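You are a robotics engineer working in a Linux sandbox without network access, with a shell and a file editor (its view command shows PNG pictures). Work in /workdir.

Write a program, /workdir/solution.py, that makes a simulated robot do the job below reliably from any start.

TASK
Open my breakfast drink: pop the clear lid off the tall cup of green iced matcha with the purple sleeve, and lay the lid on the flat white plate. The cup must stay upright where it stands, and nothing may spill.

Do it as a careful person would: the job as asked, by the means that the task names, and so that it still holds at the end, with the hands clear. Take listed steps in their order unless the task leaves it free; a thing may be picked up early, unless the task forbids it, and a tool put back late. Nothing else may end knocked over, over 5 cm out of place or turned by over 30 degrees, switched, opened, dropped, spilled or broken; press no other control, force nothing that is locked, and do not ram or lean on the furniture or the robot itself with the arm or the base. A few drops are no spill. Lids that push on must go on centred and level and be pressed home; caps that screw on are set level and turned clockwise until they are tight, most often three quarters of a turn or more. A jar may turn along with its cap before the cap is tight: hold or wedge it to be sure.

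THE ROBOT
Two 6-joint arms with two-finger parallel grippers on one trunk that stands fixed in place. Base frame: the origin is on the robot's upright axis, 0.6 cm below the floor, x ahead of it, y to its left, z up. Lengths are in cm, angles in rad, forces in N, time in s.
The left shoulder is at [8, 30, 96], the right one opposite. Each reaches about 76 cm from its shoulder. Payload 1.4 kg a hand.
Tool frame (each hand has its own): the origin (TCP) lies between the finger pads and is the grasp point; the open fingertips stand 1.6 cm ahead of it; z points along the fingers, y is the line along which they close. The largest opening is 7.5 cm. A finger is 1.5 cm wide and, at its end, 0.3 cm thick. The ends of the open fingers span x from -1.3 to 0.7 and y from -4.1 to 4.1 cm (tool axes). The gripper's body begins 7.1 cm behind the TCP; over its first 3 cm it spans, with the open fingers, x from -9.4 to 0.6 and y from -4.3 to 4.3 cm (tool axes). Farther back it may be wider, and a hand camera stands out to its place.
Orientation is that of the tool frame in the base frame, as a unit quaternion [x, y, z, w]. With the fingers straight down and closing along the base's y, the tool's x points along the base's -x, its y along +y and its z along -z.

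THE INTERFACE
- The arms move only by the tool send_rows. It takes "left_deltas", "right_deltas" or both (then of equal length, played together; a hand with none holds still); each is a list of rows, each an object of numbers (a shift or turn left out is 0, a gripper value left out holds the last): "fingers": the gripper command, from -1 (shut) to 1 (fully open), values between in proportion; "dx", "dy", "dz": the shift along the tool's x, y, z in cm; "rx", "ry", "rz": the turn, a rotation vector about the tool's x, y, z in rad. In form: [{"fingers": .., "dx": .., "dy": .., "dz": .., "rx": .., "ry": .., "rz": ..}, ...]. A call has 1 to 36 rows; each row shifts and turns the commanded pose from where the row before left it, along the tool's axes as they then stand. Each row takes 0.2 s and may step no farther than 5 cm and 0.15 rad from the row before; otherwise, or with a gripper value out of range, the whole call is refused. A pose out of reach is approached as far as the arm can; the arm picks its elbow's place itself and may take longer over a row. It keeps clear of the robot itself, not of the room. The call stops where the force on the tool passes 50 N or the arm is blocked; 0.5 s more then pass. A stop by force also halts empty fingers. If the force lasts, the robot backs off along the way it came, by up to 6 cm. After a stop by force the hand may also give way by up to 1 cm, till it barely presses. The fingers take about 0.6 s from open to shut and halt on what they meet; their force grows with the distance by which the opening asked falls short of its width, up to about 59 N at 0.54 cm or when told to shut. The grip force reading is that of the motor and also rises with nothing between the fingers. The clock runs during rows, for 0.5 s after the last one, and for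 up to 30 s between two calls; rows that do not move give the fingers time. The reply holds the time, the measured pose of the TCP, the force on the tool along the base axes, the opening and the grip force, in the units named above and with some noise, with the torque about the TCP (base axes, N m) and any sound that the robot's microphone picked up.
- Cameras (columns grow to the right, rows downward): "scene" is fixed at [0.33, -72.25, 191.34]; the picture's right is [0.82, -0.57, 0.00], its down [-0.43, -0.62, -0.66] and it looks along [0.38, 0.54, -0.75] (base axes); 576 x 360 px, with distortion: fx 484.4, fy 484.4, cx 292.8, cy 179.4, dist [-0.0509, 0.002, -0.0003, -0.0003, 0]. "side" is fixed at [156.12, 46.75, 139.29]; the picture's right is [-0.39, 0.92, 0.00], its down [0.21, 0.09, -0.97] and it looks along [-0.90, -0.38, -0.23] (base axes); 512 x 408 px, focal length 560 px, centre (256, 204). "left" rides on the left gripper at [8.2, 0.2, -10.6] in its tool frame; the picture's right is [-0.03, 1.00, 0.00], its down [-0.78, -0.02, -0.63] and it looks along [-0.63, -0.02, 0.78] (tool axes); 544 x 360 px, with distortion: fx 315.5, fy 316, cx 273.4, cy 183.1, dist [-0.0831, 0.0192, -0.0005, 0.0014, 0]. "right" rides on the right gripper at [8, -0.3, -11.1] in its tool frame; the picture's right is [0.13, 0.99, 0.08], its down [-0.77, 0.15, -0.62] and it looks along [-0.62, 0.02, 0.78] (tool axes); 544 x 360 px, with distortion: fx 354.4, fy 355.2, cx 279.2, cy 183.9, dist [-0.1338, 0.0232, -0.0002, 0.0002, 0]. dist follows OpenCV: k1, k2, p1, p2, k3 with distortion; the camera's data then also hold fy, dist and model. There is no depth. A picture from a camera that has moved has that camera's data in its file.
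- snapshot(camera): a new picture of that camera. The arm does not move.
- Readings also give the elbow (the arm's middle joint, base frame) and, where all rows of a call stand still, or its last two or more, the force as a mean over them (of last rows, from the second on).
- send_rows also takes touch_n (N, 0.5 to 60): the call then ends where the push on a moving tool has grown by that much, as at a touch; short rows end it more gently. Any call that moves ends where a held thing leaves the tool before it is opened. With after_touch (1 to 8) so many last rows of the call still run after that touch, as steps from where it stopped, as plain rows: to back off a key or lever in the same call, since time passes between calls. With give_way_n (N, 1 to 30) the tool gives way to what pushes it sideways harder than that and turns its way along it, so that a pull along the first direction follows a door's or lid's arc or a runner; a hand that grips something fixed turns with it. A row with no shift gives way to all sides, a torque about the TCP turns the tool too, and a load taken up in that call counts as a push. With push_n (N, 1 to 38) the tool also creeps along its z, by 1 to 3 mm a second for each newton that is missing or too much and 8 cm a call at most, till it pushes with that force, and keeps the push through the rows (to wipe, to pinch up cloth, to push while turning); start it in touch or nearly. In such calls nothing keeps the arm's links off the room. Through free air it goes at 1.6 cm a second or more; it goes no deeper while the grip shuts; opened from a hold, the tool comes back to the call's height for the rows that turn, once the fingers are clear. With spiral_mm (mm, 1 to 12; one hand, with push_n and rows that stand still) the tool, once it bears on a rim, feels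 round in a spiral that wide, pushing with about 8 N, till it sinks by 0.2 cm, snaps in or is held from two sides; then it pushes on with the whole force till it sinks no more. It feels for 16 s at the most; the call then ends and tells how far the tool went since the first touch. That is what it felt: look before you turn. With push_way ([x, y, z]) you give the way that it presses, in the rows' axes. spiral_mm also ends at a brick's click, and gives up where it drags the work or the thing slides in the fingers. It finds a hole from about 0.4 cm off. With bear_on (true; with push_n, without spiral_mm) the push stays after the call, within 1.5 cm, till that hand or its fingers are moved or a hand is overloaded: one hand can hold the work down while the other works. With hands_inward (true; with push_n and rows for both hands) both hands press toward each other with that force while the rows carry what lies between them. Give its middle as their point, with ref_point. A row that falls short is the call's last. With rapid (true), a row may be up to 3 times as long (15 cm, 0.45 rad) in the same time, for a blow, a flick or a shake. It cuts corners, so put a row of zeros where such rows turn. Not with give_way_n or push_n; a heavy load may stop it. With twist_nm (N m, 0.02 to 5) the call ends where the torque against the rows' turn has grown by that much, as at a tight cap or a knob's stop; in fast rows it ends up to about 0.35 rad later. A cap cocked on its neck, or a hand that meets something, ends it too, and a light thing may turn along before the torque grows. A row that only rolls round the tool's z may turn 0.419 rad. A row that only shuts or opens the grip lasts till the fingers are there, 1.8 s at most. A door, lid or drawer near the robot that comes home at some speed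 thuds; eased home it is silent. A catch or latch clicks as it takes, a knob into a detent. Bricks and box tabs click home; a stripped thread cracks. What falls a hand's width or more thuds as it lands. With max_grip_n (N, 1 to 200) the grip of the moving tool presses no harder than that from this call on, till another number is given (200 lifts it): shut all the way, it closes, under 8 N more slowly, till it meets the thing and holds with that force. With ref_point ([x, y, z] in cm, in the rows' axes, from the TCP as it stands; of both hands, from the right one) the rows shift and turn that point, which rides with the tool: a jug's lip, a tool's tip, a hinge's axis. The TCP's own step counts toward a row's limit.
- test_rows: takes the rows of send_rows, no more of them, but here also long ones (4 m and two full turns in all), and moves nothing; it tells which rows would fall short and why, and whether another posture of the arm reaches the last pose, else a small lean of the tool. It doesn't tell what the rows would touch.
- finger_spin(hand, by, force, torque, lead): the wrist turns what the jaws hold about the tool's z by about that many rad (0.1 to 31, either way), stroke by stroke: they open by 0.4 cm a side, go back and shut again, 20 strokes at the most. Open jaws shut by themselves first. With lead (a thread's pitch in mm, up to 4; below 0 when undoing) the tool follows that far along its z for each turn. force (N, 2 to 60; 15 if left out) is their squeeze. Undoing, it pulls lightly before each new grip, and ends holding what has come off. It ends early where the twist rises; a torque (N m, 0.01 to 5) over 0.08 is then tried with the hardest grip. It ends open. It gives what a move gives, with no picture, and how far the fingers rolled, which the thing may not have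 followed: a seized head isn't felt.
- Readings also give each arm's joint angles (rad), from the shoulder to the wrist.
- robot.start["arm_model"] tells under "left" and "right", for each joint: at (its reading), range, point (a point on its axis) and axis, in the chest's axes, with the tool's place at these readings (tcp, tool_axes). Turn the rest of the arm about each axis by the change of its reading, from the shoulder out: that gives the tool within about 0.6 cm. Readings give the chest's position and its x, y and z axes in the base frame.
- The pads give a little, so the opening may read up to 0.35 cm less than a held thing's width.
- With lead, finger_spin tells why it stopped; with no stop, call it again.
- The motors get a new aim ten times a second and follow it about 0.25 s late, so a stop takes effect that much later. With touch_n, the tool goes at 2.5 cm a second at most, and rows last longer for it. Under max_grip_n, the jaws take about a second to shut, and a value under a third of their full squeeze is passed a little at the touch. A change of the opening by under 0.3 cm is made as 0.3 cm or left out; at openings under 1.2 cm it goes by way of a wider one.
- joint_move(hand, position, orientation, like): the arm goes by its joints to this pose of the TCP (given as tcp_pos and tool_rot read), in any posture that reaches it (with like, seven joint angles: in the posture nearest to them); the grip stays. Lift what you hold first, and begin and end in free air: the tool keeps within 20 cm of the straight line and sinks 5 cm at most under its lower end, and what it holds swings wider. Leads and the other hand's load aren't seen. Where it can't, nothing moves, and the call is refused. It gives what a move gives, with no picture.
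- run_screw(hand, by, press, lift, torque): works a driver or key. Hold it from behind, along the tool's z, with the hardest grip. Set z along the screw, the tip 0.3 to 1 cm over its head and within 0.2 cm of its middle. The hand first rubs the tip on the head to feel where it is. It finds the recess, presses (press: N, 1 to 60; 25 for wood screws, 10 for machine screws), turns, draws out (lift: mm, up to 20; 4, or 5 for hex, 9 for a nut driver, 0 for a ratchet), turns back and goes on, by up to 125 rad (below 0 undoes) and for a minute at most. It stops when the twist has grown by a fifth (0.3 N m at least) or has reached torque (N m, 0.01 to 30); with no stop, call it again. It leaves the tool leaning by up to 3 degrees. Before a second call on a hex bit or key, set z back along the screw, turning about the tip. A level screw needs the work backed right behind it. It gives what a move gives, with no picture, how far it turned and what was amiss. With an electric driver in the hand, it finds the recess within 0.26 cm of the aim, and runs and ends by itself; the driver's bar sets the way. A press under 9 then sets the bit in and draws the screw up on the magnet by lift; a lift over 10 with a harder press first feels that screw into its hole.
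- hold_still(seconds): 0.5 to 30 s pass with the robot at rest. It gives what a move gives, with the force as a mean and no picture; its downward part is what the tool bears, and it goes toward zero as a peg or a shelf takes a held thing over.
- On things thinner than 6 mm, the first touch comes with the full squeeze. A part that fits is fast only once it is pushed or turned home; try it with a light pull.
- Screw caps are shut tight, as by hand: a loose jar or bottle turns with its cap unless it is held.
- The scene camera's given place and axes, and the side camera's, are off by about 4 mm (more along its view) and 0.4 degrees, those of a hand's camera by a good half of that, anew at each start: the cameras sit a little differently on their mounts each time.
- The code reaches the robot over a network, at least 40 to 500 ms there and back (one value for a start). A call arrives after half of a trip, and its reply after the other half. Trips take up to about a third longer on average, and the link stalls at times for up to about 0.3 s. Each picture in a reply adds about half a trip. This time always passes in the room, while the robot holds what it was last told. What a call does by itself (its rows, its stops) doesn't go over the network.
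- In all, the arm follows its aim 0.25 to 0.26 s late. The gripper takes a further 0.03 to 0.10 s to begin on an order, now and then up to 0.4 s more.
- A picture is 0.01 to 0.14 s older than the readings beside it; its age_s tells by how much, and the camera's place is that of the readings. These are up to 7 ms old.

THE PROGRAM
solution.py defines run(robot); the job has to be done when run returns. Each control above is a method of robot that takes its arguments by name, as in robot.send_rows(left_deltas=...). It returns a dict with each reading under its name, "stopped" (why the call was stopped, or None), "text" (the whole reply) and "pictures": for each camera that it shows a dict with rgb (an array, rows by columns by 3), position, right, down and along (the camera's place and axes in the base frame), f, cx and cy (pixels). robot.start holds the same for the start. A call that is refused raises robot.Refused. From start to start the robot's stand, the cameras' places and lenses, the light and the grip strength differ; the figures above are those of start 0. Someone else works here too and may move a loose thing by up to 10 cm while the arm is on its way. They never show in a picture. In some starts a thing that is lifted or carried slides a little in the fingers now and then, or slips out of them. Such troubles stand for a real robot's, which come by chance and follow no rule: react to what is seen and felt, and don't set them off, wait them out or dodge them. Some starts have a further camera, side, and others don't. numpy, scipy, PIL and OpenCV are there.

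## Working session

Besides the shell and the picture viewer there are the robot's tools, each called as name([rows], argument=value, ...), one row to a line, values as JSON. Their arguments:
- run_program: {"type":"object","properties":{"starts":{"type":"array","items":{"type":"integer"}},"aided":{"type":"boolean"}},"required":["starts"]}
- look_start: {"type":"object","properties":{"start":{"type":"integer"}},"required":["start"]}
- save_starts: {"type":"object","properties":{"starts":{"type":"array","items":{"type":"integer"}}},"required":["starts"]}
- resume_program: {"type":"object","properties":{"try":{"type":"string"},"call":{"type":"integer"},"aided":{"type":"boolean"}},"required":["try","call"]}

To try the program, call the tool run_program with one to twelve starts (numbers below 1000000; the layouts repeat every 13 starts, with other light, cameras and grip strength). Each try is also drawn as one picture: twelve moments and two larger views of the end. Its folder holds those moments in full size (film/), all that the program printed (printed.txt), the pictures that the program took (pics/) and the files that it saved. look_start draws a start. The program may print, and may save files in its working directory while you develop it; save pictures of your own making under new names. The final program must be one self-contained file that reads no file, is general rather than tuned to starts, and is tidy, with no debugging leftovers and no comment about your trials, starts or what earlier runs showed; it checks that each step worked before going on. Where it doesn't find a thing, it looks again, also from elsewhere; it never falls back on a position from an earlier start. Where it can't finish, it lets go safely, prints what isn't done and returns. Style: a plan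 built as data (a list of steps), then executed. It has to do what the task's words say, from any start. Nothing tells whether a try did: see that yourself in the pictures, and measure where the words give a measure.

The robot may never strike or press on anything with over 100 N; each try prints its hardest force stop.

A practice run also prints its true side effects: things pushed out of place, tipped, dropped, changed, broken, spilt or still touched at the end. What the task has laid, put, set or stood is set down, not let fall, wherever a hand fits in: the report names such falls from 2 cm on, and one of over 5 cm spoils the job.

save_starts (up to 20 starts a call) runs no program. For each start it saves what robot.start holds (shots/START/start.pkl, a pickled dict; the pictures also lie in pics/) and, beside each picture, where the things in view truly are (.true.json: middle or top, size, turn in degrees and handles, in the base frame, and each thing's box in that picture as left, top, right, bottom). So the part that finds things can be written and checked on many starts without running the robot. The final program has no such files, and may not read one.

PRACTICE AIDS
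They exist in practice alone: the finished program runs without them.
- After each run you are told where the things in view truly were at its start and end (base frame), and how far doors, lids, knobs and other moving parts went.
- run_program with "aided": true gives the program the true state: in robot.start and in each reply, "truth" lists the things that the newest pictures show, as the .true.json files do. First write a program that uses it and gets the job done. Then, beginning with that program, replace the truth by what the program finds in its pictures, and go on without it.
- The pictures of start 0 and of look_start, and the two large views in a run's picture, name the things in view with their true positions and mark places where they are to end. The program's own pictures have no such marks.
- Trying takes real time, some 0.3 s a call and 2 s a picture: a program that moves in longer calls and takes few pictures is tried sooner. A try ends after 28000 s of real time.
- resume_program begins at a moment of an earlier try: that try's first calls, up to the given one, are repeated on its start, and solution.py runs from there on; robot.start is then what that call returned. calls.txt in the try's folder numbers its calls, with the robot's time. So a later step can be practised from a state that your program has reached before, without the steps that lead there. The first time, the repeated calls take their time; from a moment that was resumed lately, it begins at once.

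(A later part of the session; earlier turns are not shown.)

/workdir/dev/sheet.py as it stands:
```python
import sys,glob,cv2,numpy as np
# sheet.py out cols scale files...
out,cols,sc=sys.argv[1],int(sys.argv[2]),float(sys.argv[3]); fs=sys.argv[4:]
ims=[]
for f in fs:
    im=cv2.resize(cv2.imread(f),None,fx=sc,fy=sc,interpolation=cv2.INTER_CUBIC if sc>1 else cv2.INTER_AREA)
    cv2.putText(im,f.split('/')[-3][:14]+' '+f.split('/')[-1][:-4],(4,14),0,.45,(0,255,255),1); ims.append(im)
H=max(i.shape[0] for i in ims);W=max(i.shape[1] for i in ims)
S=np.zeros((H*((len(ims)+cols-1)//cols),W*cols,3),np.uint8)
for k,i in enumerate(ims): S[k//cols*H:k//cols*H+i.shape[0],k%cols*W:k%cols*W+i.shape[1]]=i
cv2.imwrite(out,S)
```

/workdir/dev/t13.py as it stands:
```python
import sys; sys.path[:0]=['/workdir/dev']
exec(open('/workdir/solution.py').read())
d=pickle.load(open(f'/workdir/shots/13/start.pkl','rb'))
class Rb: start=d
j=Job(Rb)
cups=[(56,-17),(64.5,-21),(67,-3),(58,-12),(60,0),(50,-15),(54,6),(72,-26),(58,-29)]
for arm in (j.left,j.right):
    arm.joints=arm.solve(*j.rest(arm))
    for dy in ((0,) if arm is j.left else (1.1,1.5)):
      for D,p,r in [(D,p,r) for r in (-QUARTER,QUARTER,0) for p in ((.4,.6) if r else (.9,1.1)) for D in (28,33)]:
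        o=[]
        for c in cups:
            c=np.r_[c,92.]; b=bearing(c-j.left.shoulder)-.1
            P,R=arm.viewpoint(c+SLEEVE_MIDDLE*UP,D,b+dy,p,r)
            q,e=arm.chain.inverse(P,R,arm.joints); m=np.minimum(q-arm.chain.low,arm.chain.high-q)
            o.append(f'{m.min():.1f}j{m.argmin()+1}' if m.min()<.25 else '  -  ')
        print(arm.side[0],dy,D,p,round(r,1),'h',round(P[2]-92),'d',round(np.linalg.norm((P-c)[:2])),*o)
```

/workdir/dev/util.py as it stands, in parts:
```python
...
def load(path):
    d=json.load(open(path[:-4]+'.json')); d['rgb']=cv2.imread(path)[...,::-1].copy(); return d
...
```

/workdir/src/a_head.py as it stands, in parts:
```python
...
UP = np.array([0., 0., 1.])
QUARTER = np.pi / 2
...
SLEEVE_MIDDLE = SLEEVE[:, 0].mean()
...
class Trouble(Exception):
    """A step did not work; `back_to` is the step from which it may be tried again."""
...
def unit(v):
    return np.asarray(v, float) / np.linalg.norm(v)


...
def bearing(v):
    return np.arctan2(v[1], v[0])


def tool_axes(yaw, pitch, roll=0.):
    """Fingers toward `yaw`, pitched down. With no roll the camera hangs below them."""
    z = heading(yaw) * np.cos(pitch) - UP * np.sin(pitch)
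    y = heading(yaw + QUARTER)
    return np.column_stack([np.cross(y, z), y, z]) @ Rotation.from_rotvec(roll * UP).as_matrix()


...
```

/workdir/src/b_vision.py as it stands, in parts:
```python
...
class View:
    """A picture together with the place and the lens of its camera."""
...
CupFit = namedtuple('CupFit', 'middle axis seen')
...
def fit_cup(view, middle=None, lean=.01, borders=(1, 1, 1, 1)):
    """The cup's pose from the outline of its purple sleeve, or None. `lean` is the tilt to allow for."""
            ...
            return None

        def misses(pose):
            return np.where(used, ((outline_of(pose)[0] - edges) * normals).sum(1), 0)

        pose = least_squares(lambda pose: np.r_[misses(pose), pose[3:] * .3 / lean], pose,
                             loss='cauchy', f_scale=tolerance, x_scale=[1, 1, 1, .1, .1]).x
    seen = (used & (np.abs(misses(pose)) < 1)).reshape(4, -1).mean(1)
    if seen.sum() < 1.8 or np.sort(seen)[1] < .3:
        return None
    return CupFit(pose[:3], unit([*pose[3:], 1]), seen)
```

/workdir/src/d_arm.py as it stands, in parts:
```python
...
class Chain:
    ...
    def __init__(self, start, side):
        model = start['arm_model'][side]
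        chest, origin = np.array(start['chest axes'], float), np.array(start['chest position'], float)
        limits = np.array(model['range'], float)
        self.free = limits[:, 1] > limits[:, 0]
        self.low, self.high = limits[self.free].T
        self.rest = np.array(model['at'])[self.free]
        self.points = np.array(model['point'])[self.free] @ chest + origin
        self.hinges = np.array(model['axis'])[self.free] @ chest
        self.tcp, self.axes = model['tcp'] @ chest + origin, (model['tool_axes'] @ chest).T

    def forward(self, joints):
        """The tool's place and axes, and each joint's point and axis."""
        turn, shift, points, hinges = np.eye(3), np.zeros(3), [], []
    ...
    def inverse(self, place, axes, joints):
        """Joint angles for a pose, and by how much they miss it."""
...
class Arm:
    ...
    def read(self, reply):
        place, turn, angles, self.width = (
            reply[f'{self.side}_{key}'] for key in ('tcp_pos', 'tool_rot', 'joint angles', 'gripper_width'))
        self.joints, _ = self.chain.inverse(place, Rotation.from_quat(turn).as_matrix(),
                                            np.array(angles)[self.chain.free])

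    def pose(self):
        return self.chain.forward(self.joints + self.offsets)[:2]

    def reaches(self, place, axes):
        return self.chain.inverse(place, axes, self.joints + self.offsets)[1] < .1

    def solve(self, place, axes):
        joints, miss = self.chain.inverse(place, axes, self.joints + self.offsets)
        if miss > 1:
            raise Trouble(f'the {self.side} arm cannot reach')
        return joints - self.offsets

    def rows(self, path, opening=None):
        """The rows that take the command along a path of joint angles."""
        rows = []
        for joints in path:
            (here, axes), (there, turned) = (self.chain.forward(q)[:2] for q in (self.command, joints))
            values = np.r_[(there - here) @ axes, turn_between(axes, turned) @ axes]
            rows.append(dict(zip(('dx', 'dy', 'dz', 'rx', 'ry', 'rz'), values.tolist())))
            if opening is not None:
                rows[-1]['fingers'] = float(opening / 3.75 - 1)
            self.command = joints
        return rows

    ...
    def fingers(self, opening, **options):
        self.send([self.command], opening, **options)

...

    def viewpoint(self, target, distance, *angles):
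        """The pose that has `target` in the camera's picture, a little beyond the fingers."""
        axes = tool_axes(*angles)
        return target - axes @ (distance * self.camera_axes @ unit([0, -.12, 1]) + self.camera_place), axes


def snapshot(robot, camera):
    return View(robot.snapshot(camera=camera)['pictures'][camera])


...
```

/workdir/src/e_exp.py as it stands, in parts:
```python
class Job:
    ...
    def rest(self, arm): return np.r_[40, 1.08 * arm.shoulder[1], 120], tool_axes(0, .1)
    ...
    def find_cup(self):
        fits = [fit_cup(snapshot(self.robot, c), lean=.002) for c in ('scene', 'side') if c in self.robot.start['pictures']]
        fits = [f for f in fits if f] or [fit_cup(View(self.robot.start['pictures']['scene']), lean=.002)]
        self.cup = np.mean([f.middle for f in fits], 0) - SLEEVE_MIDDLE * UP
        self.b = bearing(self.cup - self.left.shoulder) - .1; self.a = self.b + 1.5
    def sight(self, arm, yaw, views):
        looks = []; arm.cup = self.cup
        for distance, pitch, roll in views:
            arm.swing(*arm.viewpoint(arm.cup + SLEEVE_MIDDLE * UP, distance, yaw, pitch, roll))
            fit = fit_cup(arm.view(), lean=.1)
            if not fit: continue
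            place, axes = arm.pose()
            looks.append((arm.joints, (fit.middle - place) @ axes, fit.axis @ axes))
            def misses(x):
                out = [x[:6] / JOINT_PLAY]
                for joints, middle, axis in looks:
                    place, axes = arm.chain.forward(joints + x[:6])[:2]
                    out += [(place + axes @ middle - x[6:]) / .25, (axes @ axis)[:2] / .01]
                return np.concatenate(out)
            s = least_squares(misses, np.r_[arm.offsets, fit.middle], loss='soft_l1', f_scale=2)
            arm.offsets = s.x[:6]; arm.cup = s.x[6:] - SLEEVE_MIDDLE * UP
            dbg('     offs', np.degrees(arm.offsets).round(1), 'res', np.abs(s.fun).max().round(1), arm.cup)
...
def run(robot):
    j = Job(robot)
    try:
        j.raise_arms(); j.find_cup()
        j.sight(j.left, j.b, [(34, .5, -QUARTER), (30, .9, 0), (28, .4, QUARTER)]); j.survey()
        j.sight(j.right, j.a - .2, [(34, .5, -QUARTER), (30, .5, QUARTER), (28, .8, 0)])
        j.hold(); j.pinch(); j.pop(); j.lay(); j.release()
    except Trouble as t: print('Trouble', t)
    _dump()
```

```bash
cd /workdir/src; python3 - <<'E'
s=open('d_arm.py').read()
s=s.replace("""(model['tool_axes'] @ chest).T
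""","""(model['tool_axes'] @ chest).T
        upper_arm, forearm = np.diff(self.points[1:4], axis=0)
        self.low[2] = self.rest[2] - np.arccos(unit(upper_arm) @ unit(forearm)) + .2  # the elbow stays bent
""")
open('d_arm.py','w').write(s)
s=open('b_vision.py').read()
s=s.replace("""    if seen.sum() < 1.8 or np.sort(seen)[1] < .3:
        return None
    return CupFit(pose[:3], unit([*pose[3:], 1]), seen)
""","""    return CupFit(pose[:3], unit([*pose[3:], 1]), seen) if seen.sum() > 1.3 else None
""")
open('b_vision.py','w').write(s)
E
cat a_head.py b_vision.py d_arm.py e_exp.py z_debug.py > ../solution.py; cd /tmp; python3 /workdir/dev/t13.py | head -12
```

```text
l 0 28 0.4 -1.6 h 14 d 13   -     -     -     -     -     -     -   0.0j3   -  
l 0 33 0.4 -1.6 h 15 d 18   -     -     -     -     -     -     -   0.0j3   -  
l 0 28 0.6 -1.6 h 16 d 12   -   0.0j3   -     -     -     -     -   0.0j3 0.0j3
l 0 33 0.6 -1.6 h 18 d 17   -   0.2j3   -     -     -     -     -   0.0j3 0.0j3
l 0 28 0.4 1.6 h 12 d 14   -     -     -     -     -     -     -   0.0j3   -  
l 0 33 0.4 1.6 h 14 d 18   -     -     -     -     -     -     -   0.0j3   -  
l 0 28 0.6 1.6 h 14 d 13   -   0.0j3   -     -     -     -     -   0.0j3 0.0j3
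l 0 33 0.6 1.6 h 17 d 17   -   0.1j3   -     -     -     -   0.2j6 0.0j3 0.0j3
l 0 28 0.9 0 h 13 d 13 0.0j3 0.0j3 0.0j3 0.2j3   -     -     -   0.0j3 0.0j3
l 0 33 0.9 0 h 14 d 18   -   0.0j3   -     -     -     -     -   0.0j3 0.0j3
l 0 28 1.1 0 h 15 d 12 0.0j3 0.0j3 0.0j3 0.0j3 0.0j3 0.0j3   -   0.0j3 0.0j3
l 0 33 1.1 0 h 18 d 17 0.0j3 0.0j3 0.0j3 0.0j3 0.0j3 0.0j3 0.2j4 0.0j3 0.0j3
```

```bash
cd /workdir/src; python3 - <<'E'
s=open('d_arm.py').read()
old=s[s.index("    def viewpoint("):s.index("def snapshot(")]
new='''    def first_in_reach(self, poses):
        for pose in poses:
            if self.reaches(*pose):
                return pose
        raise Trouble(f'the {self.side} arm cannot reach')

    def viewpoint(self, target, distance, yaw, pitch, roll):
        """A pose in reach, near the one asked for, whose camera has `target` just beyond the fingers."""
        ray = self.camera_axes @ unit([0, -.12, 1])
        direct = bearing(target - self.shoulder)
        options = [(tool_axes(way, pitch - flatter, roll), distance + farther)
                   for farther in (0, 4, 8, 12) for flatter in (0, .1, .2) for way in (yaw, direct)]
        return self.first_in_reach((target - axes @ (far * ray + self.camera_place), axes) for axes, far in options)


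'''
s=s.replace(old,new)
s=s.replace("""        return self.chain.inverse(place, axes, self.joints + self.offsets)[1] < .1
""","""        joints, miss = self.chain.inverse(place, axes, self.joints + self.offsets)
        joints = joints - self.offsets
        return miss < .1 and np.minimum(joints - self.chain.low, self.chain.high - joints).min() > .05
""")
open('d_arm.py','w').write(s)
s=open('e_exp.py').read()
s=s.replace("for distance, pitch, roll in views:","for height, distance, pitch, roll in views:").replace("arm.viewpoint(arm.cup + SLEEVE_MIDDLE * UP","arm.viewpoint(arm.cup + height * UP")
s=s.replace("[(34, .5, -QUARTER), (30, .9, 0), (28, .4, QUARTER)]","[(16, 34, .3, -QUARTER), (10, 30, .7, 0), (12, 28, .3, QUARTER)]")
s=s.replace("j.a - .2, [(34, .5, -QUARTER), (30, .5, QUARTER), (28, .8, 0)]","j.a - .4, [(16, 34, .3, -QUARTER), (12, 30, .3, QUARTER), (9, 28, .7, 0)]")
open('e_exp.py','w').write(s)
E
cat > mk <<'E'
#!/bin/sh
cd /workdir/src; cat a_head.py b_vision.py c_*.py d_arm.py ${1:-e_exp.py} z_debug.py > ../solution.py; python3 -m py_compile ../solution.py
E
chmod +x mk; touch c_plate.py; ./mk
```

```text
(no output)
```

run_program(starts=[13], aided=true)

```text
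start 13: the program ran to its end; ended at 15 s after 12 calls; force stops 0; side effects: none; picture: runs/010_start13/film.png
truly, at the start (base frame, cm): iced matcha cup middle [62.8, -18.2, 99.5], turned 86.0 degrees; cutlery drawer middle [57.8, -13.4, 74.7], slid to 0.0 (shut 0.0, open 38.0); side plate middle [57.5, 7.2, 92.9], turned 86.0 degrees; towel drawer middle [61.7, 43.5, 74.7], slid to 0.0 (shut 0.0, open 38.0); sip lid middle [62.8, -18.2, 107.3], turned 86.0 degrees
truly, at the end (base frame, cm): iced matcha cup middle [62.8, -18.2, 99.5], turned 86.0 degrees; sip lid middle [62.8, -18.2, 107.3], turned 86.0 degrees; side plate middle [57.5, 7.2, 92.9], turned 86.0 degrees; pudding lid middle [70.6, -43.8, 99.3], turned 101.0 degrees; cereal bowl middle [59.8, -58.4, 95.6], turned 82.0 degrees; chia pudding cup middle [70.6, -43.8, 95.7], turned 101.0 degrees
truly, parts that move: cutlery drawer slides from 0 (shut) to 380 (open) mm: 0 at the start, 0 to 0 on the way, 0 at the end; towel drawer slides from 0 (shut) to 380 (open) mm: 0 at the start, 0 to 0 on the way, 0 at the end
Trouble the left arm cannot reach
```

```bash
cd /workdir; cut -c1-200 runs/010_start13/dbg.txt; P=runs/010_start13/pics; python3 dev/sheet.py v/a.png 2 1.3 $(ls $P/01*_s*.png)
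```

```text
1.3 l raise_arms p[30.53 30.09 98.61] e[-0.07  0.11 -0.39] pit89 F[-2. -1. -3.] w7.49 g0.1 
4.5 l raise_arms p[ 40.15  32.46 120.16] e[0.15 0.05 0.16] pit6 F[2. 0. 4.] w0.0 g45.6 
  pic 0 left raise_arms cup[62.8,-18.2,99.5]t0 lid[62.8,-18.2,107.3]t0 pl[57.5,7.2,92.9]t0
6.3 l raise_arms p[ 40.11  32.48 120.01] e[0.11 0.07 0.01] pit6 F[ 0.  0. -2.] w7.49 g0.1 
  pic 1 left raise_arms cup[62.8,-18.2,99.5]t0 lid[62.8,-18.2,107.3]t0 pl[57.5,7.2,92.9]t0
seat [  8.47   0.8  -10.79] [  8.41   0.9  -11.04]
8.1 r raise_arms p[ 29.66 -24.48  98.69] e[-0.15  0.04 -0.31] pit89 F[-1.  0. -4.] w7.49 g0.1 
11.3 r raise_arms p[ 40.08 -32.56 120.17] e[ 0.08 -0.17  0.17] pit6 F[2. 1. 3.] w0.0 g45.1 
  pic 2 right raise_arms cup[62.8,-18.2,99.5]t0 lid[62.8,-18.2,107.3]t0 pl[57.5,7.2,92.9]t0
13.1 r raise_arms p[ 40.12 -32.55 120.17] e[ 0.12 -0.16  0.17] pit6 F[ 1. -0.  2.] w7.49 g0.1 
  pic 3 right raise_arms cup[62.8,-18.2,99.5]t0 lid[62.8,-18.2,107.3]t0 pl[57.5,7.2,92.9]t0
seat [  8.15  -1.03 -10.5 ] [  8.32  -1.27 -10.97]
  pic 4 scene find_cup cup[62.8,-18.2,99.5]t0 lid[62.8,-18.2,107.3]t0 pl[57.5,7.2,92.9]t0
     cup [ 341.78  163.86 -203.89] lean[0. 0.] seen[0.5 1.  0.  1. ]
  pic 5 side find_cup cup[62.8,-18.2,99.5]t0 lid[62.8,-18.2,107.3]t0 pl[57.5,7.2,92.9]t0
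     cup [ 62.56 -17.99  92.06] lean[-0.  0.] seen[1.  0.8 0.9 0.5]
```

View /workdir/v/a.png

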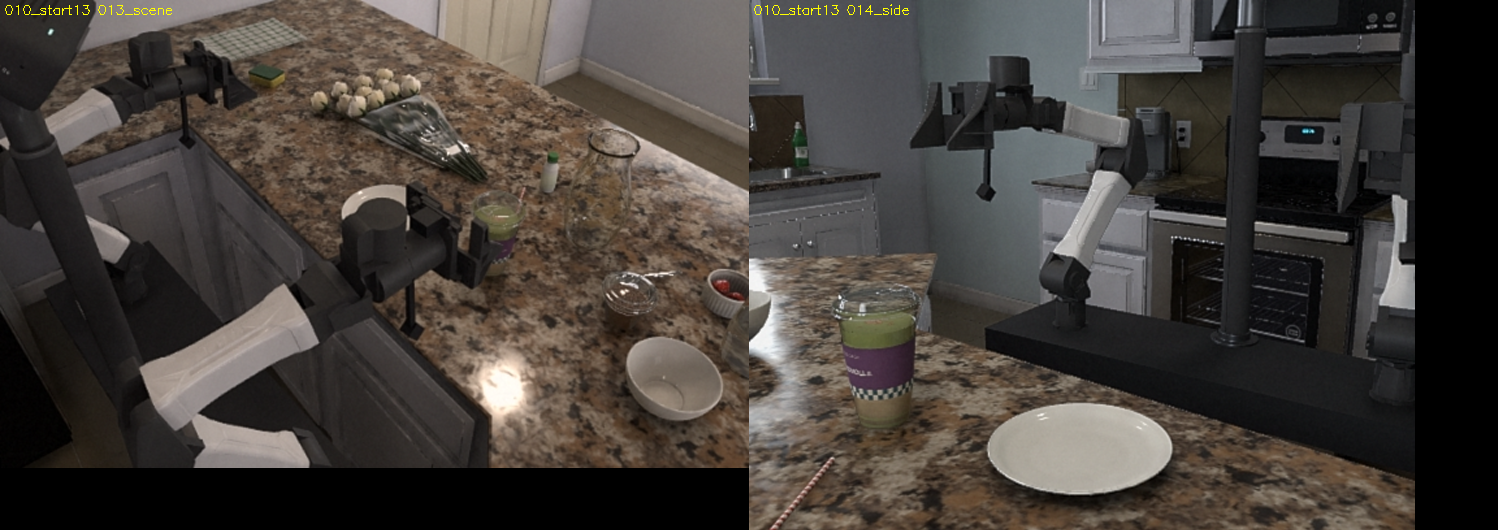

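```bash
cd /workdir/src; python3 - <<'E'
s=open('e_exp.py').read()
old=s[s.index("        fits = [fit_cup(snapshot"):s.index("        self.cup = np.mean")]
s=s.replace(old,"""        fits = [fit_cup(View(p), lean=.002) for c, p in self.robot.start['pictures'].items() if c in ('scene', 'side')]
        fits = [f for f in fits if f]
""")
open('e_exp.py','w').write(s)
s=open('b_vision.py').read()
s=s.replace("if seen.sum() > 1.3 else None","if seen.sum() > 1.3 and seen[::2].min() > .3 else None")
open('b_vision.py','w').write(s)
E
./mk
```

```text
(no output)
```

run_program(starts=[13], aided=true)

```text
start 13: the program ran to its end; ended at 36 s after 21 calls; force stops 0; side effects: none; picture: runs/011_start13/film.png
truly, at the start (base frame, cm): iced matcha cup middle [62.8, -18.2, 99.5], turned 86.0 degrees; cutlery drawer middle [57.8, -13.4, 74.7], slid to 0.0 (shut 0.0, open 38.0); side plate middle [57.5, 7.2, 92.9], turned 86.0 degrees; towel drawer middle [61.7, 43.5, 74.7], slid to 0.0 (shut 0.0, open 38.0); sip lid middle [62.8, -18.2, 107.3], turned 86.0 degrees
truly, at the end (base frame, cm): iced matcha cup middle [62.8, -18.2, 99.5], turned 86.0 degrees; sip lid middle [62.8, -18.2, 107.3], turned 86.0 degrees; side plate middle [57.5, 7.2, 92.9], turned 86.0 degrees; pudding lid middle [70.6, -43.8, 99.3], turned 101.0 degrees; chia pudding cup middle [70.6, -43.8, 95.7], turned 101.0 degrees; cereal bowl middle [59.8, -58.4, 95.6], turned 82.0 degrees; paper straw middle [81.2, -10.4, 92.2], turned -151.0 degrees; cutlery drawer middle [57.8, -13.4, 74.7], slid to 0.0 (shut 0.0, open 38.0); glass vase middle [85.5, -26.3, 104.0], turned 38.0 degrees
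truly, parts that move: cutlery drawer slides from 0 (shut) to 380 (open) mm: 0 at the start, 0 to 0 on the way, 0 at the end; towel drawer slides from 0 (shut) to 380 (open) mm: 0 at the start, 0 to 0 on the way, 0 at the end
Trouble the right arm cannot reach
```

```bash
cd /workdir/src; tail -n 22 ../runs/011_start13/dbg.txt | grep -v pic | cut -c1-150; python3 - <<'E'
s=open('d_arm.py').read()
old=s[s.index("    def reaches("):s.index("    def rows(")]
new='''    def nearest(self, place, axes):
        """Joint readings for a pose and their miss, sought from the middle of the wrist's roll."""
        joints, miss = self.chain.inverse(place, axes, np.r_[self.joints[:-1], 0])
        return joints - self.offsets, miss

    def reaches(self, place, axes):
        joints, miss = self.nearest(place, axes)
        return miss < .1 and np.minimum(joints - self.chain.low, self.chain.high - joints).min() > .05

    def solve(self, place, axes):
        joints, miss = self.nearest(place, axes)
        if miss > 1:
            raise Trouble(f'the {self.side} arm cannot reach')
        return joints

'''
open('d_arm.py','w').write(s.replace(old,new))
E
./mk
```

```text
seat [  8.15  -1.03 -10.5 ] [  8.32  -1.27 -10.97]
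     cup [ 63.6  -17.64  90.67] lean[0. 0.] seen[1.  0.4 0.7 0.4]
     cup [ 62.53 -18.02  92.04] lean[-0.  0.] seen[1.  0.8 0.9 0.5]
18.3 l sight p[ 43.69 -13.71 112.92] e[-0.24  0.14 -0.04] pit18 F[-4.  6. -2.] w7.49 g0.0 
     cup [ 63.06 -18.39  92.93] lean[-0.7  1.2] seen[0.9 0.9 0.9 0.5]
     offs [ 0.   0.   0.   1.2  0.1 -0.3] res 0.4 [ 62.83 -18.01  92.04]
22.2 l sight p[ 51.04  -7.02 104.89] e[-0.09 -0.16  0.53] pit40 F[-7.  5. -4.] w7.49 g0.0 
     cup [ 62.96 -18.1   91.81] lean[ 0.7 -1.1] seen[1.  1.  0.9 0.9]
     offs [-0.  -0.1  0.   0.9 -1.2 -0.8] res 1.0 [ 62.51 -18.76  92.36]
26.1 l sight p[ 59.63  -5.13 106.41] e[ 0.02 -0.08 -0.99] pit18 F[ 6. -5.  1.] w7.49 g0.2 
     cup [ 62.55 -18.44  92.54] lean[-0.9  0.2] seen[1.  1.  0.9 1. ]
     offs [-0.  -0.1 -0.   1.1 -0.3 -0.2] res 1.2 [ 62.81 -18.21  92.26]
29.6 l survey p[ 47.21  12.7  115.3 ] e[ 0.13 -0.42 -0.95] pit52 F[-0. -0. -3.] w0.0 g44.7 
32.4 l survey p[ 50.31  -5.02 114.96] e[0.07 0.3  0.71] pit17 F[ 0. -1.  2.] w3.01 g0.0 
35.8 r sight p[ 46.47 -30.56 111.96] e[-0.04 -0.29  0.14] pit17 F[ 0. -0.  3.] w7.49 g0.0 
     cup [ 63.51 -17.92  86.85] lean[6.3 1.1] seen[1.  0.8 0.8 0.8]
     offs [-0.  -0.1 -0.1 -6.3 -0.6  1.2] res 1.8 [ 65.77 -17.41  91.76]
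```

run_program(starts=[13], aided=true)

```text
start 13: the program ran to its end; ended at 112 s after 75 calls; force stops 0; side effects: drink is still touched; picture: runs/012_start13/film.png
truly, at the start (base frame, cm): iced matcha cup middle [62.8, -18.2, 99.5], turned 86.0 degrees; cutlery drawer middle [57.8, -13.4, 74.7], slid to 0.0 (shut 0.0, open 38.0); side plate middle [57.5, 7.2, 92.9], turned 86.0 degrees; towel drawer middle [61.7, 43.5, 74.7], slid to 0.0 (shut 0.0, open 38.0); sip lid middle [62.8, -18.2, 107.3], turned 86.0 degrees
truly, at the end (base frame, cm): iced matcha cup middle [62.6, -16.6, 99.7], turned 88.0 degrees; sip lid middle [57.5, 7.2, 93.5], turned 107.0 degrees; side plate middle [59.4, 6.6, 92.9], turned 85.0 degrees; paper straw middle [81.2, -10.4, 92.2], turned -151.0 degrees; cutlery drawer middle [57.8, -13.4, 74.7], slid to 0.0 (shut 0.0, open 38.0); glass vase middle [85.5, -26.3, 104.0], turned 38.0 degrees; pudding lid middle [70.6, -43.8, 99.3], turned 101.0 degrees; chia pudding cup middle [70.6, -43.8, 95.7], turned 101.0 degrees; teaspoon middle [84.3, -41.9, 92.6], turned 153.0 degrees; flower food bottle middle [93.3, -9.4, 96.6], turned 155.0 degrees; green cap middle [93.3, -9.4, 101.0], turned 155.0 degrees; clear flower sleeve middle [86.1, 24.7, 94.4], its own corners [[90.5, 11.8, 93.4], [99.5, 36.2, 96.2], [74.2, 37.9, 95.5], [79.8, 12.4, 93.4]], 87% lying open; towel drawer middle [61.7, 43.5, 74.7], slid to 0.0 (shut 0.0, open 38.0); white rose middle [79.9, 23.3, 94.9], turned 79.0 degrees; cereal bowl middle [59.8, -58.4, 95.6], turned 82.0 degrees; white rose middle [83.7, 22.8, 95.0], turned 130.0 degrees
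truly, parts that move: cutlery drawer slides from 0 (shut) to 380 (open) mm: 0 at the start, 0 to 0 on the way, 0 at the end; towel drawer slides from 0 (shut) to 380 (open) mm: 0 at the start, 0 to 0 on the way, 0 at the end
size [9.5, 9.3, 15.0] hold 7.2
no fit left
pinch 1.12
pull 9 True 0.67 [0.4 0.5 0.6 2.9]
lid [63.7, -18.1, 108.8] 18
Trouble stopped in row 1 (left hand): the held thing left the tool; the commanded pose is now the measured one
```

```bash
cd /workdir; sed -n '/ r hold/,$p' runs/012_start13/dbg.txt | grep -v ' r pop' | cut -c1-170; P=runs/012_start13/pics; python3 dev/sheet.py v/a.png 3 1.1 $(ls $P/*.png | tail -n 9)
```

```text
48.4 r hold p[ 58.84 -23.47 100.29] e[-0.05  0.05  0.53] pit22 F[0. 1. 2.] w7.49 g0.0 
  pic 11 right hold/track cup[62.8,-18.2,99.5]t0 lid[62.8,-18.2,107.3]t0 pl[57.5,7.2,92.9]t0
     cup [ 65.85 -17.57  92.12] lean[-4.  -1.8] seen[0.7 1.  0.6 0.8]
50.7 r hold p[ 61.27 -21.25  97.23] e[-0.4  -0.08 -0.02] pit22 F[-6. -0.  0.] w7.49 g0.1 
51.7 r hold p[ 61.8  -21.08  97.97] e[-0.23 -0.03  0.12] pit22 F[-6.  0. -1.] w7.49 g0.1 
52.6 r hold p[ 61.83 -21.13  98.03] e[-0.04 -0.04  0.33] pit22 F[ 4. -0.  1.] w7.49 g0.1 
53.6 r hold p[ 61.84 -21.19  97.98] e[ 0.15 -0.1   0.49] pit22 F[-3.  1.  0.] w7.49 g0.0 
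  pic 12 right hold/track cup[62.8,-18.2,99.5]t0 lid[62.8,-18.2,107.3]t0 pl[57.5,7.2,92.9]t0
     cup [ 65.8  -17.43  92.34] lean[-3.9 -4.3] seen[0.4 1.  0.7 1. ]
55.7 r hold p[ 62.7  -19.83  97.73] e[-0.28 -0.23  0.19] pit22 F[-4. -1.  0.] w7.49 g0.1 
56.7 r hold p[ 63.01 -19.8   97.53] e[-0.13 -0.34  0.19] pit22 F[-5.  0. -0.] w7.49 g0.0 
57.7 r hold p[ 63.13 -19.61  97.86] e[-0.12 -0.26  0.01] pit22 F[-5. -1. -2.] w7.49 g0.1 
58.7 r hold p[ 63.2  -19.65  97.98] e[-0.04 -0.22 -0.04] pit22 F[-1. -0.  0.] w7.49 g0.1 
60.1 r hold p[ 64.04 -18.98  98.39] e[-0.08 -0.32  0.31] pit22 F[-5. -1. -0.] w7.49 g0.0 
61.1 r hold p[ 64.16 -18.87  98.19] e[ 0.   -0.31  0.47] pit22 F[-8. -2. -1.] w7.49 g0.2 
62.3 r hold p[ 64.18 -18.88  98.19] e[ 0.03 -0.32  0.47] pit22 F[-6. -2.  0.] w7.2 g27.9 
  pic 13 left pinch/track cup[62.9,-18.2,99.5]t0 lid[62.9,-18.2,107.3]t0 pl[57.5,7.2,92.9]t0
     cup None
     cup None
64.6 l pinch p[ 55.2  -10.02 108.05] e[0.07 0.33 0.92] pit-0 F[-2.  2.  2.] w3.01 g0.0 
66.2 l pinch p[ 57.09 -12.57 106.72] e[-0.04  0.27  0.56] pit-0 F[-6.  6. -1.] w3.01 g0.0 
67.2 l pinch p[ 57.21 -12.69 106.92] e[-0.05  0.08  0.14] pit0 F[-4.  3. -2.] w3.01 g0.1 
68.2 l pinch p[ 57.21 -12.66 106.9 ] e[-0.07 -0.08 -0.1 ] pit0 F[-1.  2. -2.] w3.01 g0.1 
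  pic 14 left pinch/track cup[62.9,-18.2,99.5]t0 lid[62.9,-18.2,107.3]t0 pl[57.5,7.2,92.9]t0
     cup [ 62.77 -18.49  92.46] lean[ 0.5 -0. ] seen[0.7 0.  0.8 1. ]
70.5 l pinch p[ 58.47 -13.87 108.07] e[-0.15  0.22  0.65] pit-1 F[-6.  6.  0.] w3.01 g0.0 
71.5 l pinch p[ 58.58 -13.88 108.05] e[-0.12  0.51  1.4 ] pit-1 F[-8.  8. -2.] w2.98 g0.0 
72.4 l pinch p[ 58.58 -14.01 108.01] e[-0.1   0.67  2.1 ] pit-1 F[-5.  3.  1.] w3.01 g0.0 
  pic 15 left pinch/track cup[62.9,-18.2,99.5]t1 lid[63.0,-18.3,107.3]t1 pl[57.5,7.2,92.9]t0
     cup [ 62.8  -18.71  92.33] lean[ 0.8 -0.6] seen[0.7 0.  0.8 1. ]
74.1 l pinch p[ 58.55 -14.06 107.6 ] e[-0.12  0.62  1.69] pit-0 F[-6.  6.  2.] w1.6 g0.1 
79.9 l pinch p[ 58.59 -14.1  107.58] e[-0.08  0.58  1.67] pit-1 F[-6.  6.  1.] w1.12 g35.0 
  pic 16 left pinch/track cup[63.0,-18.3,99.5]t1 lid[63.1,-18.4,107.3]t1 pl[57.5,7.2,92.9]t0
     cup [ 62.78 -18.76  92.41] lean[ 1.  -0.7] seen[0.7 0.  0.8 1. ]
82.6 l pop p[ 58.59 -14.06 107.67] e[-0.05  0.59  0.26] pit-1 F[-6.  6. -1.] w1.12 g33.9 
84.0 l pop p[ 58.66 -14.02 107.65] e[ 0.08  0.58 -1.26] pit-1 F[-5.  6.  0.] w1.12 g34.4 
85.1 l pop p[ 58.66 -14.03 107.74] e[ 0.18  0.48 -2.67] pit-1 F[-11.  10.  -4.] w1.12 g34.5 
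86.3 l pop p[ 58.73 -14.04 107.84] e[ 0.37  0.34 -4.06] pit-1 F[-8.  6. -3.] w1.12 g33.9 
87.5 l pop p[ 58.76 -14.05 107.87] e[ 0.56  0.18 -5.52] pit-1 F[-6.  8. -3.] w1.09 g33.8 
88.7 l pop p[ 58.77 -14.11 107.99] e[ 0.77 -0.06 -6.88] pit-1 F[-9. 10. -6.] w1.09 g33.8 
90.1 l pop p[ 58.82 -14.11 108.05] e[ 1.06 -0.27 -8.3 ] pit-1 F[-6.  6. -6.] w1.09 g33.8 
91.3 l pop p[ 58.83 -14.05 108.15] e[ 1.33 -0.46 -9.66] pit-2 F[-1.  2. -5.] w1.09 g33.0 
93.0 l pop p[ 59.09 -13.57 110.48] e[ 1.89 -0.26 -8.78] pit-6 F[ 3. -1. -6.] w0.67 g54.4 ['heard: pop']
  pic 17 left pop cup[63.1,-18.2,99.6]t3 lid[63.7,-18.1,108.8]t18 pl[57.5,7.2,92.9]t0
100.2 l lay p[ 47.2   12.8  110.43] e[ 0.12 -0.3   0.14] pit34 F[ 5. -2.  3.] w0.61 g52.0 
  pic 18 left lay cup[62.6,-16.5,99.7]t4 lid[50.6,10.3,105.4]t61 pl[57.5,7.2,92.9]t0
103.1 l lay p[ 51.7    9.67 101.61] e[-0.05 -0.05  0.32] pit16 F[-2.  2.  2.] w0.61 g51.8 
  pic 19 left lay cup[62.6,-16.5,99.7]t4 lid[56.8,7.3,98.1]t43 pl[57.5,7.2,92.9]t0
105.7 l lay p[52.07  9.48 99.69] e[ 0.3  -0.31  1.72] pit13 F[ 1. -1.  4.] w0.61 g51.7 
106.8 l lay p[52.01  9.63 99.55] e[ 0.54 -0.4   2.73] pit13 F[-1.  0.  1.] w0.61 g51.6 
  pic 20 side lay cup[62.6,-16.6,99.7]t4 lid[57.3,7.1,96.5]t39 pl[58.0,7.0,92.9]t0
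109.0 l lay p[52.08  9.4  99.24] e[ 0.99 -0.79  4.64] pit12 F[-0.  0.  6.] w0.58 g50.5 
110.0 l lay p[51.42  9.93 95.73] e[ 0.68 -0.59  2.49] pit18 F[ 0. -1.  3.] w0.58 g50.0 
  pic 21 side lay cup[62.6,-16.6,99.7]t4 lid[57.5,7.2,93.5]t0 pl[59.4,6.6,92.9]t0
111.6 l lay p[51.1  10.1  94.47] e[-0.04 -0.18  0.7 ] pit21 F[ 0. -0.  0.] w0.0 g3.4 ['stopped in row 1 (left hand): the held thing left the tool; the commanded pose is n
```

View /workdir/v/a.png

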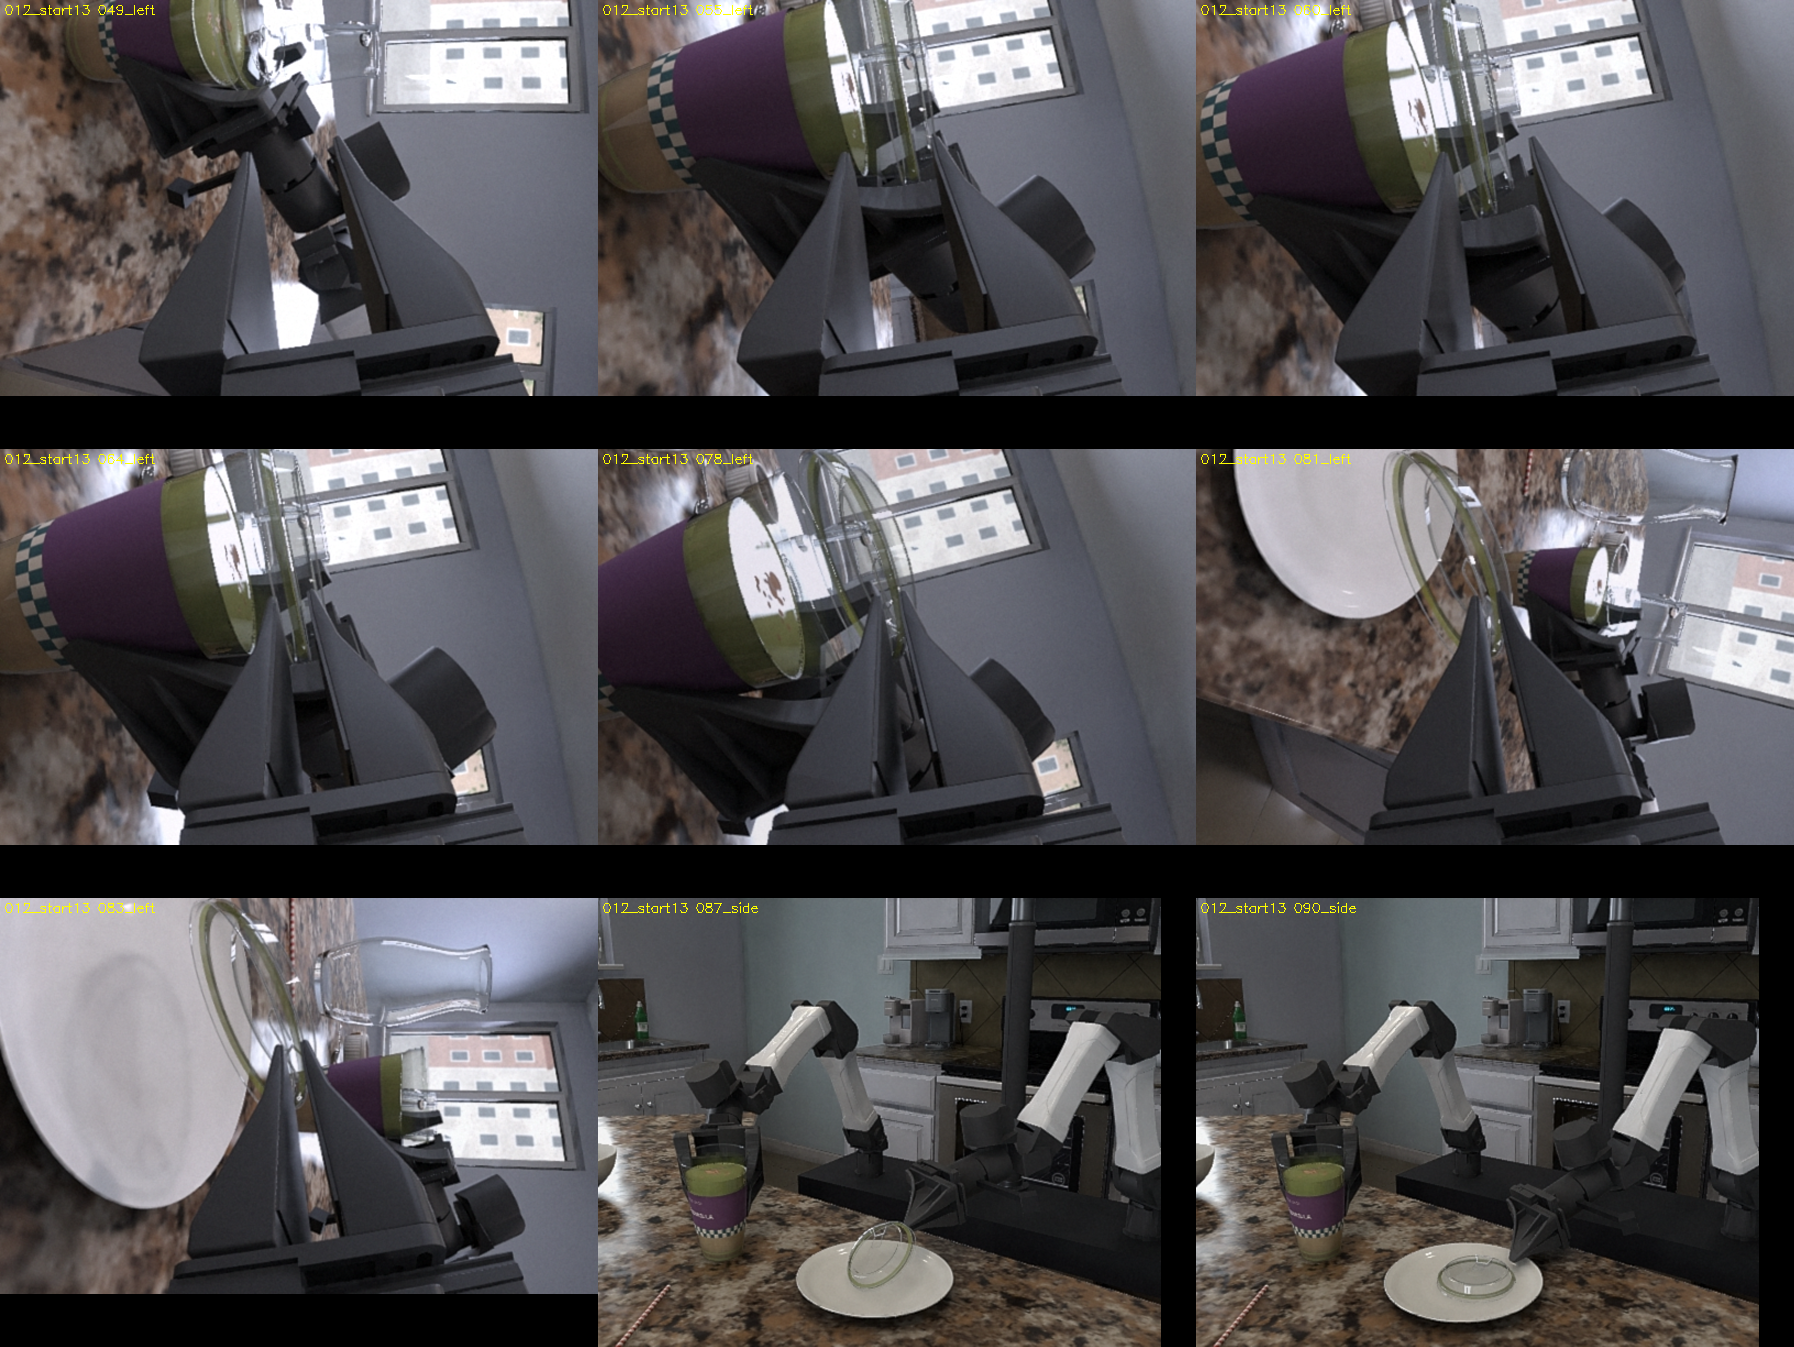

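```bash
cd /workdir; cat > dev/t14.py <<'E'
import pickle,numpy as np,sys
np.set_printoptions(precision=2,suppress=True,linewidth=200)
for run in sys.argv[1:]:
  L=pickle.load(open(run+'/log.pkl','rb'))
  for side in ('left','right'):
    M=[e for e in L if e['kind']=='move' and e['side']==side]
    D=[(b['q']-a['q'],b['cq']-b['q']) for a,b in zip(M,M[1:]) if b['where'].split('/')[0] in ('raise_arms','sight','survey','hold')]
    d,l=np.array(D).transpose(1,0,2)*100
    print(run[-9:],side,' | '.join(f"{l[d[:,i]>.15,i].mean():.2f}±{l[d[:,i]>.15,i].std():.2f} {l[d[:,i]<-.15,i].mean():.2f}±{l[d[:,i]<-.15,i].std():.2f}" for i in range(6)))
    if len(sys.argv)==2 and side=='right':
        for a,b in zip(d,l): print(a,b)
E
python3 dev/t14.py runs/012_start13
```

```text
2_start13 left 0.07±0.24 -0.12±0.39 | 0.68±0.22 -1.05±0.22 | 1.38±0.86 -0.55±0.97 | 0.48±0.82 -1.49±0.53 | 0.23±0.29 -0.17±0.40 | 0.10±0.31 -0.52±0.48
2_start13 right 0.38±0.12 0.06±0.29 | 0.91±0.39 -0.25±0.68 | 0.21±0.62 -0.96±0.62 | 0.43±0.47 -0.09±0.37 | 0.26±0.35 -0.18±0.37 | 0.47±0.23 -0.57±0.25
[ -33.08  -66.1    30.63 -113.81  -12.97  -20.2 ] [ 0.35 -0.92  1.02  0.   -0.07 -0.14]
[ 0.03 -0.13  0.09  0.04  0.03  0.  ] [ 0.31 -0.8   0.93 -0.03 -0.1  -0.14]
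[   9.61   19.46   21.71  -20.09  -18.76 -165.52] [ 0.61  0.04  0.52  0.03 -0.18 -0.66]
[ 16.86  25.33  -8.95  -4.93  16.27 316.78] [ 0.23  0.58 -1.44  0.11  0.15  0.24]
[   3.6    31.42  -67.07   74.49    4.99 -159.68] [ 0.35  0.78 -0.69  0.23  0.23 -0.71]
[-21.91  19.56  21.96 -61.91 -56.98 -25.2 ] [-0.24  1.18 -0.05 -0.08 -0.76 -0.77]
[ 4.85 13.15 -7.45 -5.02  2.65  1.45] [ 0.31  1.07 -1.36 -0.45  0.78  0.46]
[ 0.64  0.27 -2.34  0.08  1.63  1.35] [ 0.21  0.71 -0.33 -0.91  0.69  0.34]
[-0.08 -0.15  0.28 -0.62  0.04  0.02] [ 0.2   0.49  0.41 -0.75  0.56  0.2 ]
[-0.1   0.1  -0.05  0.12 -0.    0.06] [ 0.28  0.17  1.21 -0.7   0.44  0.01]
[ 2.98  3.65 -4.8   0.82  2.56  0.84] [ 0.48  1.5  -2.01  1.01  0.49  0.72]
[-0.    1.74 -2.52  1.72 -0.15  0.09] [ 0.67  1.09 -1.49  1.01  0.69  1.35]
[ 0.46  0.03 -1.32  0.97  0.83  1.15] [ 0.41  0.65 -0.86  0.03  0.07  0.83]
[-0.11 -0.22  0.61 -1.46 -0.1   0.13] [ 0.25  0.43 -0.84  0.51 -0.46  0.17]
[ 1.29  2.71 -5.36  1.68  0.81  0.16] [ 0.44  1.25 -1.25  0.83 -0.34  0.27]
[ 0.06  1.12 -1.46  1.08 -0.49 -0.09] [ 0.57  0.94 -0.21  0.07  0.26  0.44]
[ 0.05  0.06 -0.22  0.28  0.29  0.06] [ 0.52  0.88  0.01 -0.2  -0.02  0.38]
```

```bash
cd /workdir; ls runs/012_start13/film; python3 - <<'E'
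import cv2,numpy as np
P='runs/012_start13/pics/'
g=lambda i:(255*(i/255.)**.55).astype(np.uint8)
a=cv2.resize(g(cv2.imread(P+'078_left.png'))[:260,60:340],None,fx=3,fy=3,interpolation=cv2.INTER_CUBIC)
b=cv2.resize(g(cv2.imread(P+'087_side.png'))[170:340,40:170],None,fx=780/170,fy=780/170,interpolation=cv2.INTER_CUBIC)
cv2.imwrite('v/a.png',np.hstack([a,b]))
E
```

```text
00_0s.png
01_11s.png
02_18s.png
03_32s.png
04_48s.png
05_54s.png
06_65s.png
07_70s.png
08_85s.png
09_100s.png
10_106s.png
11_112s.png
```

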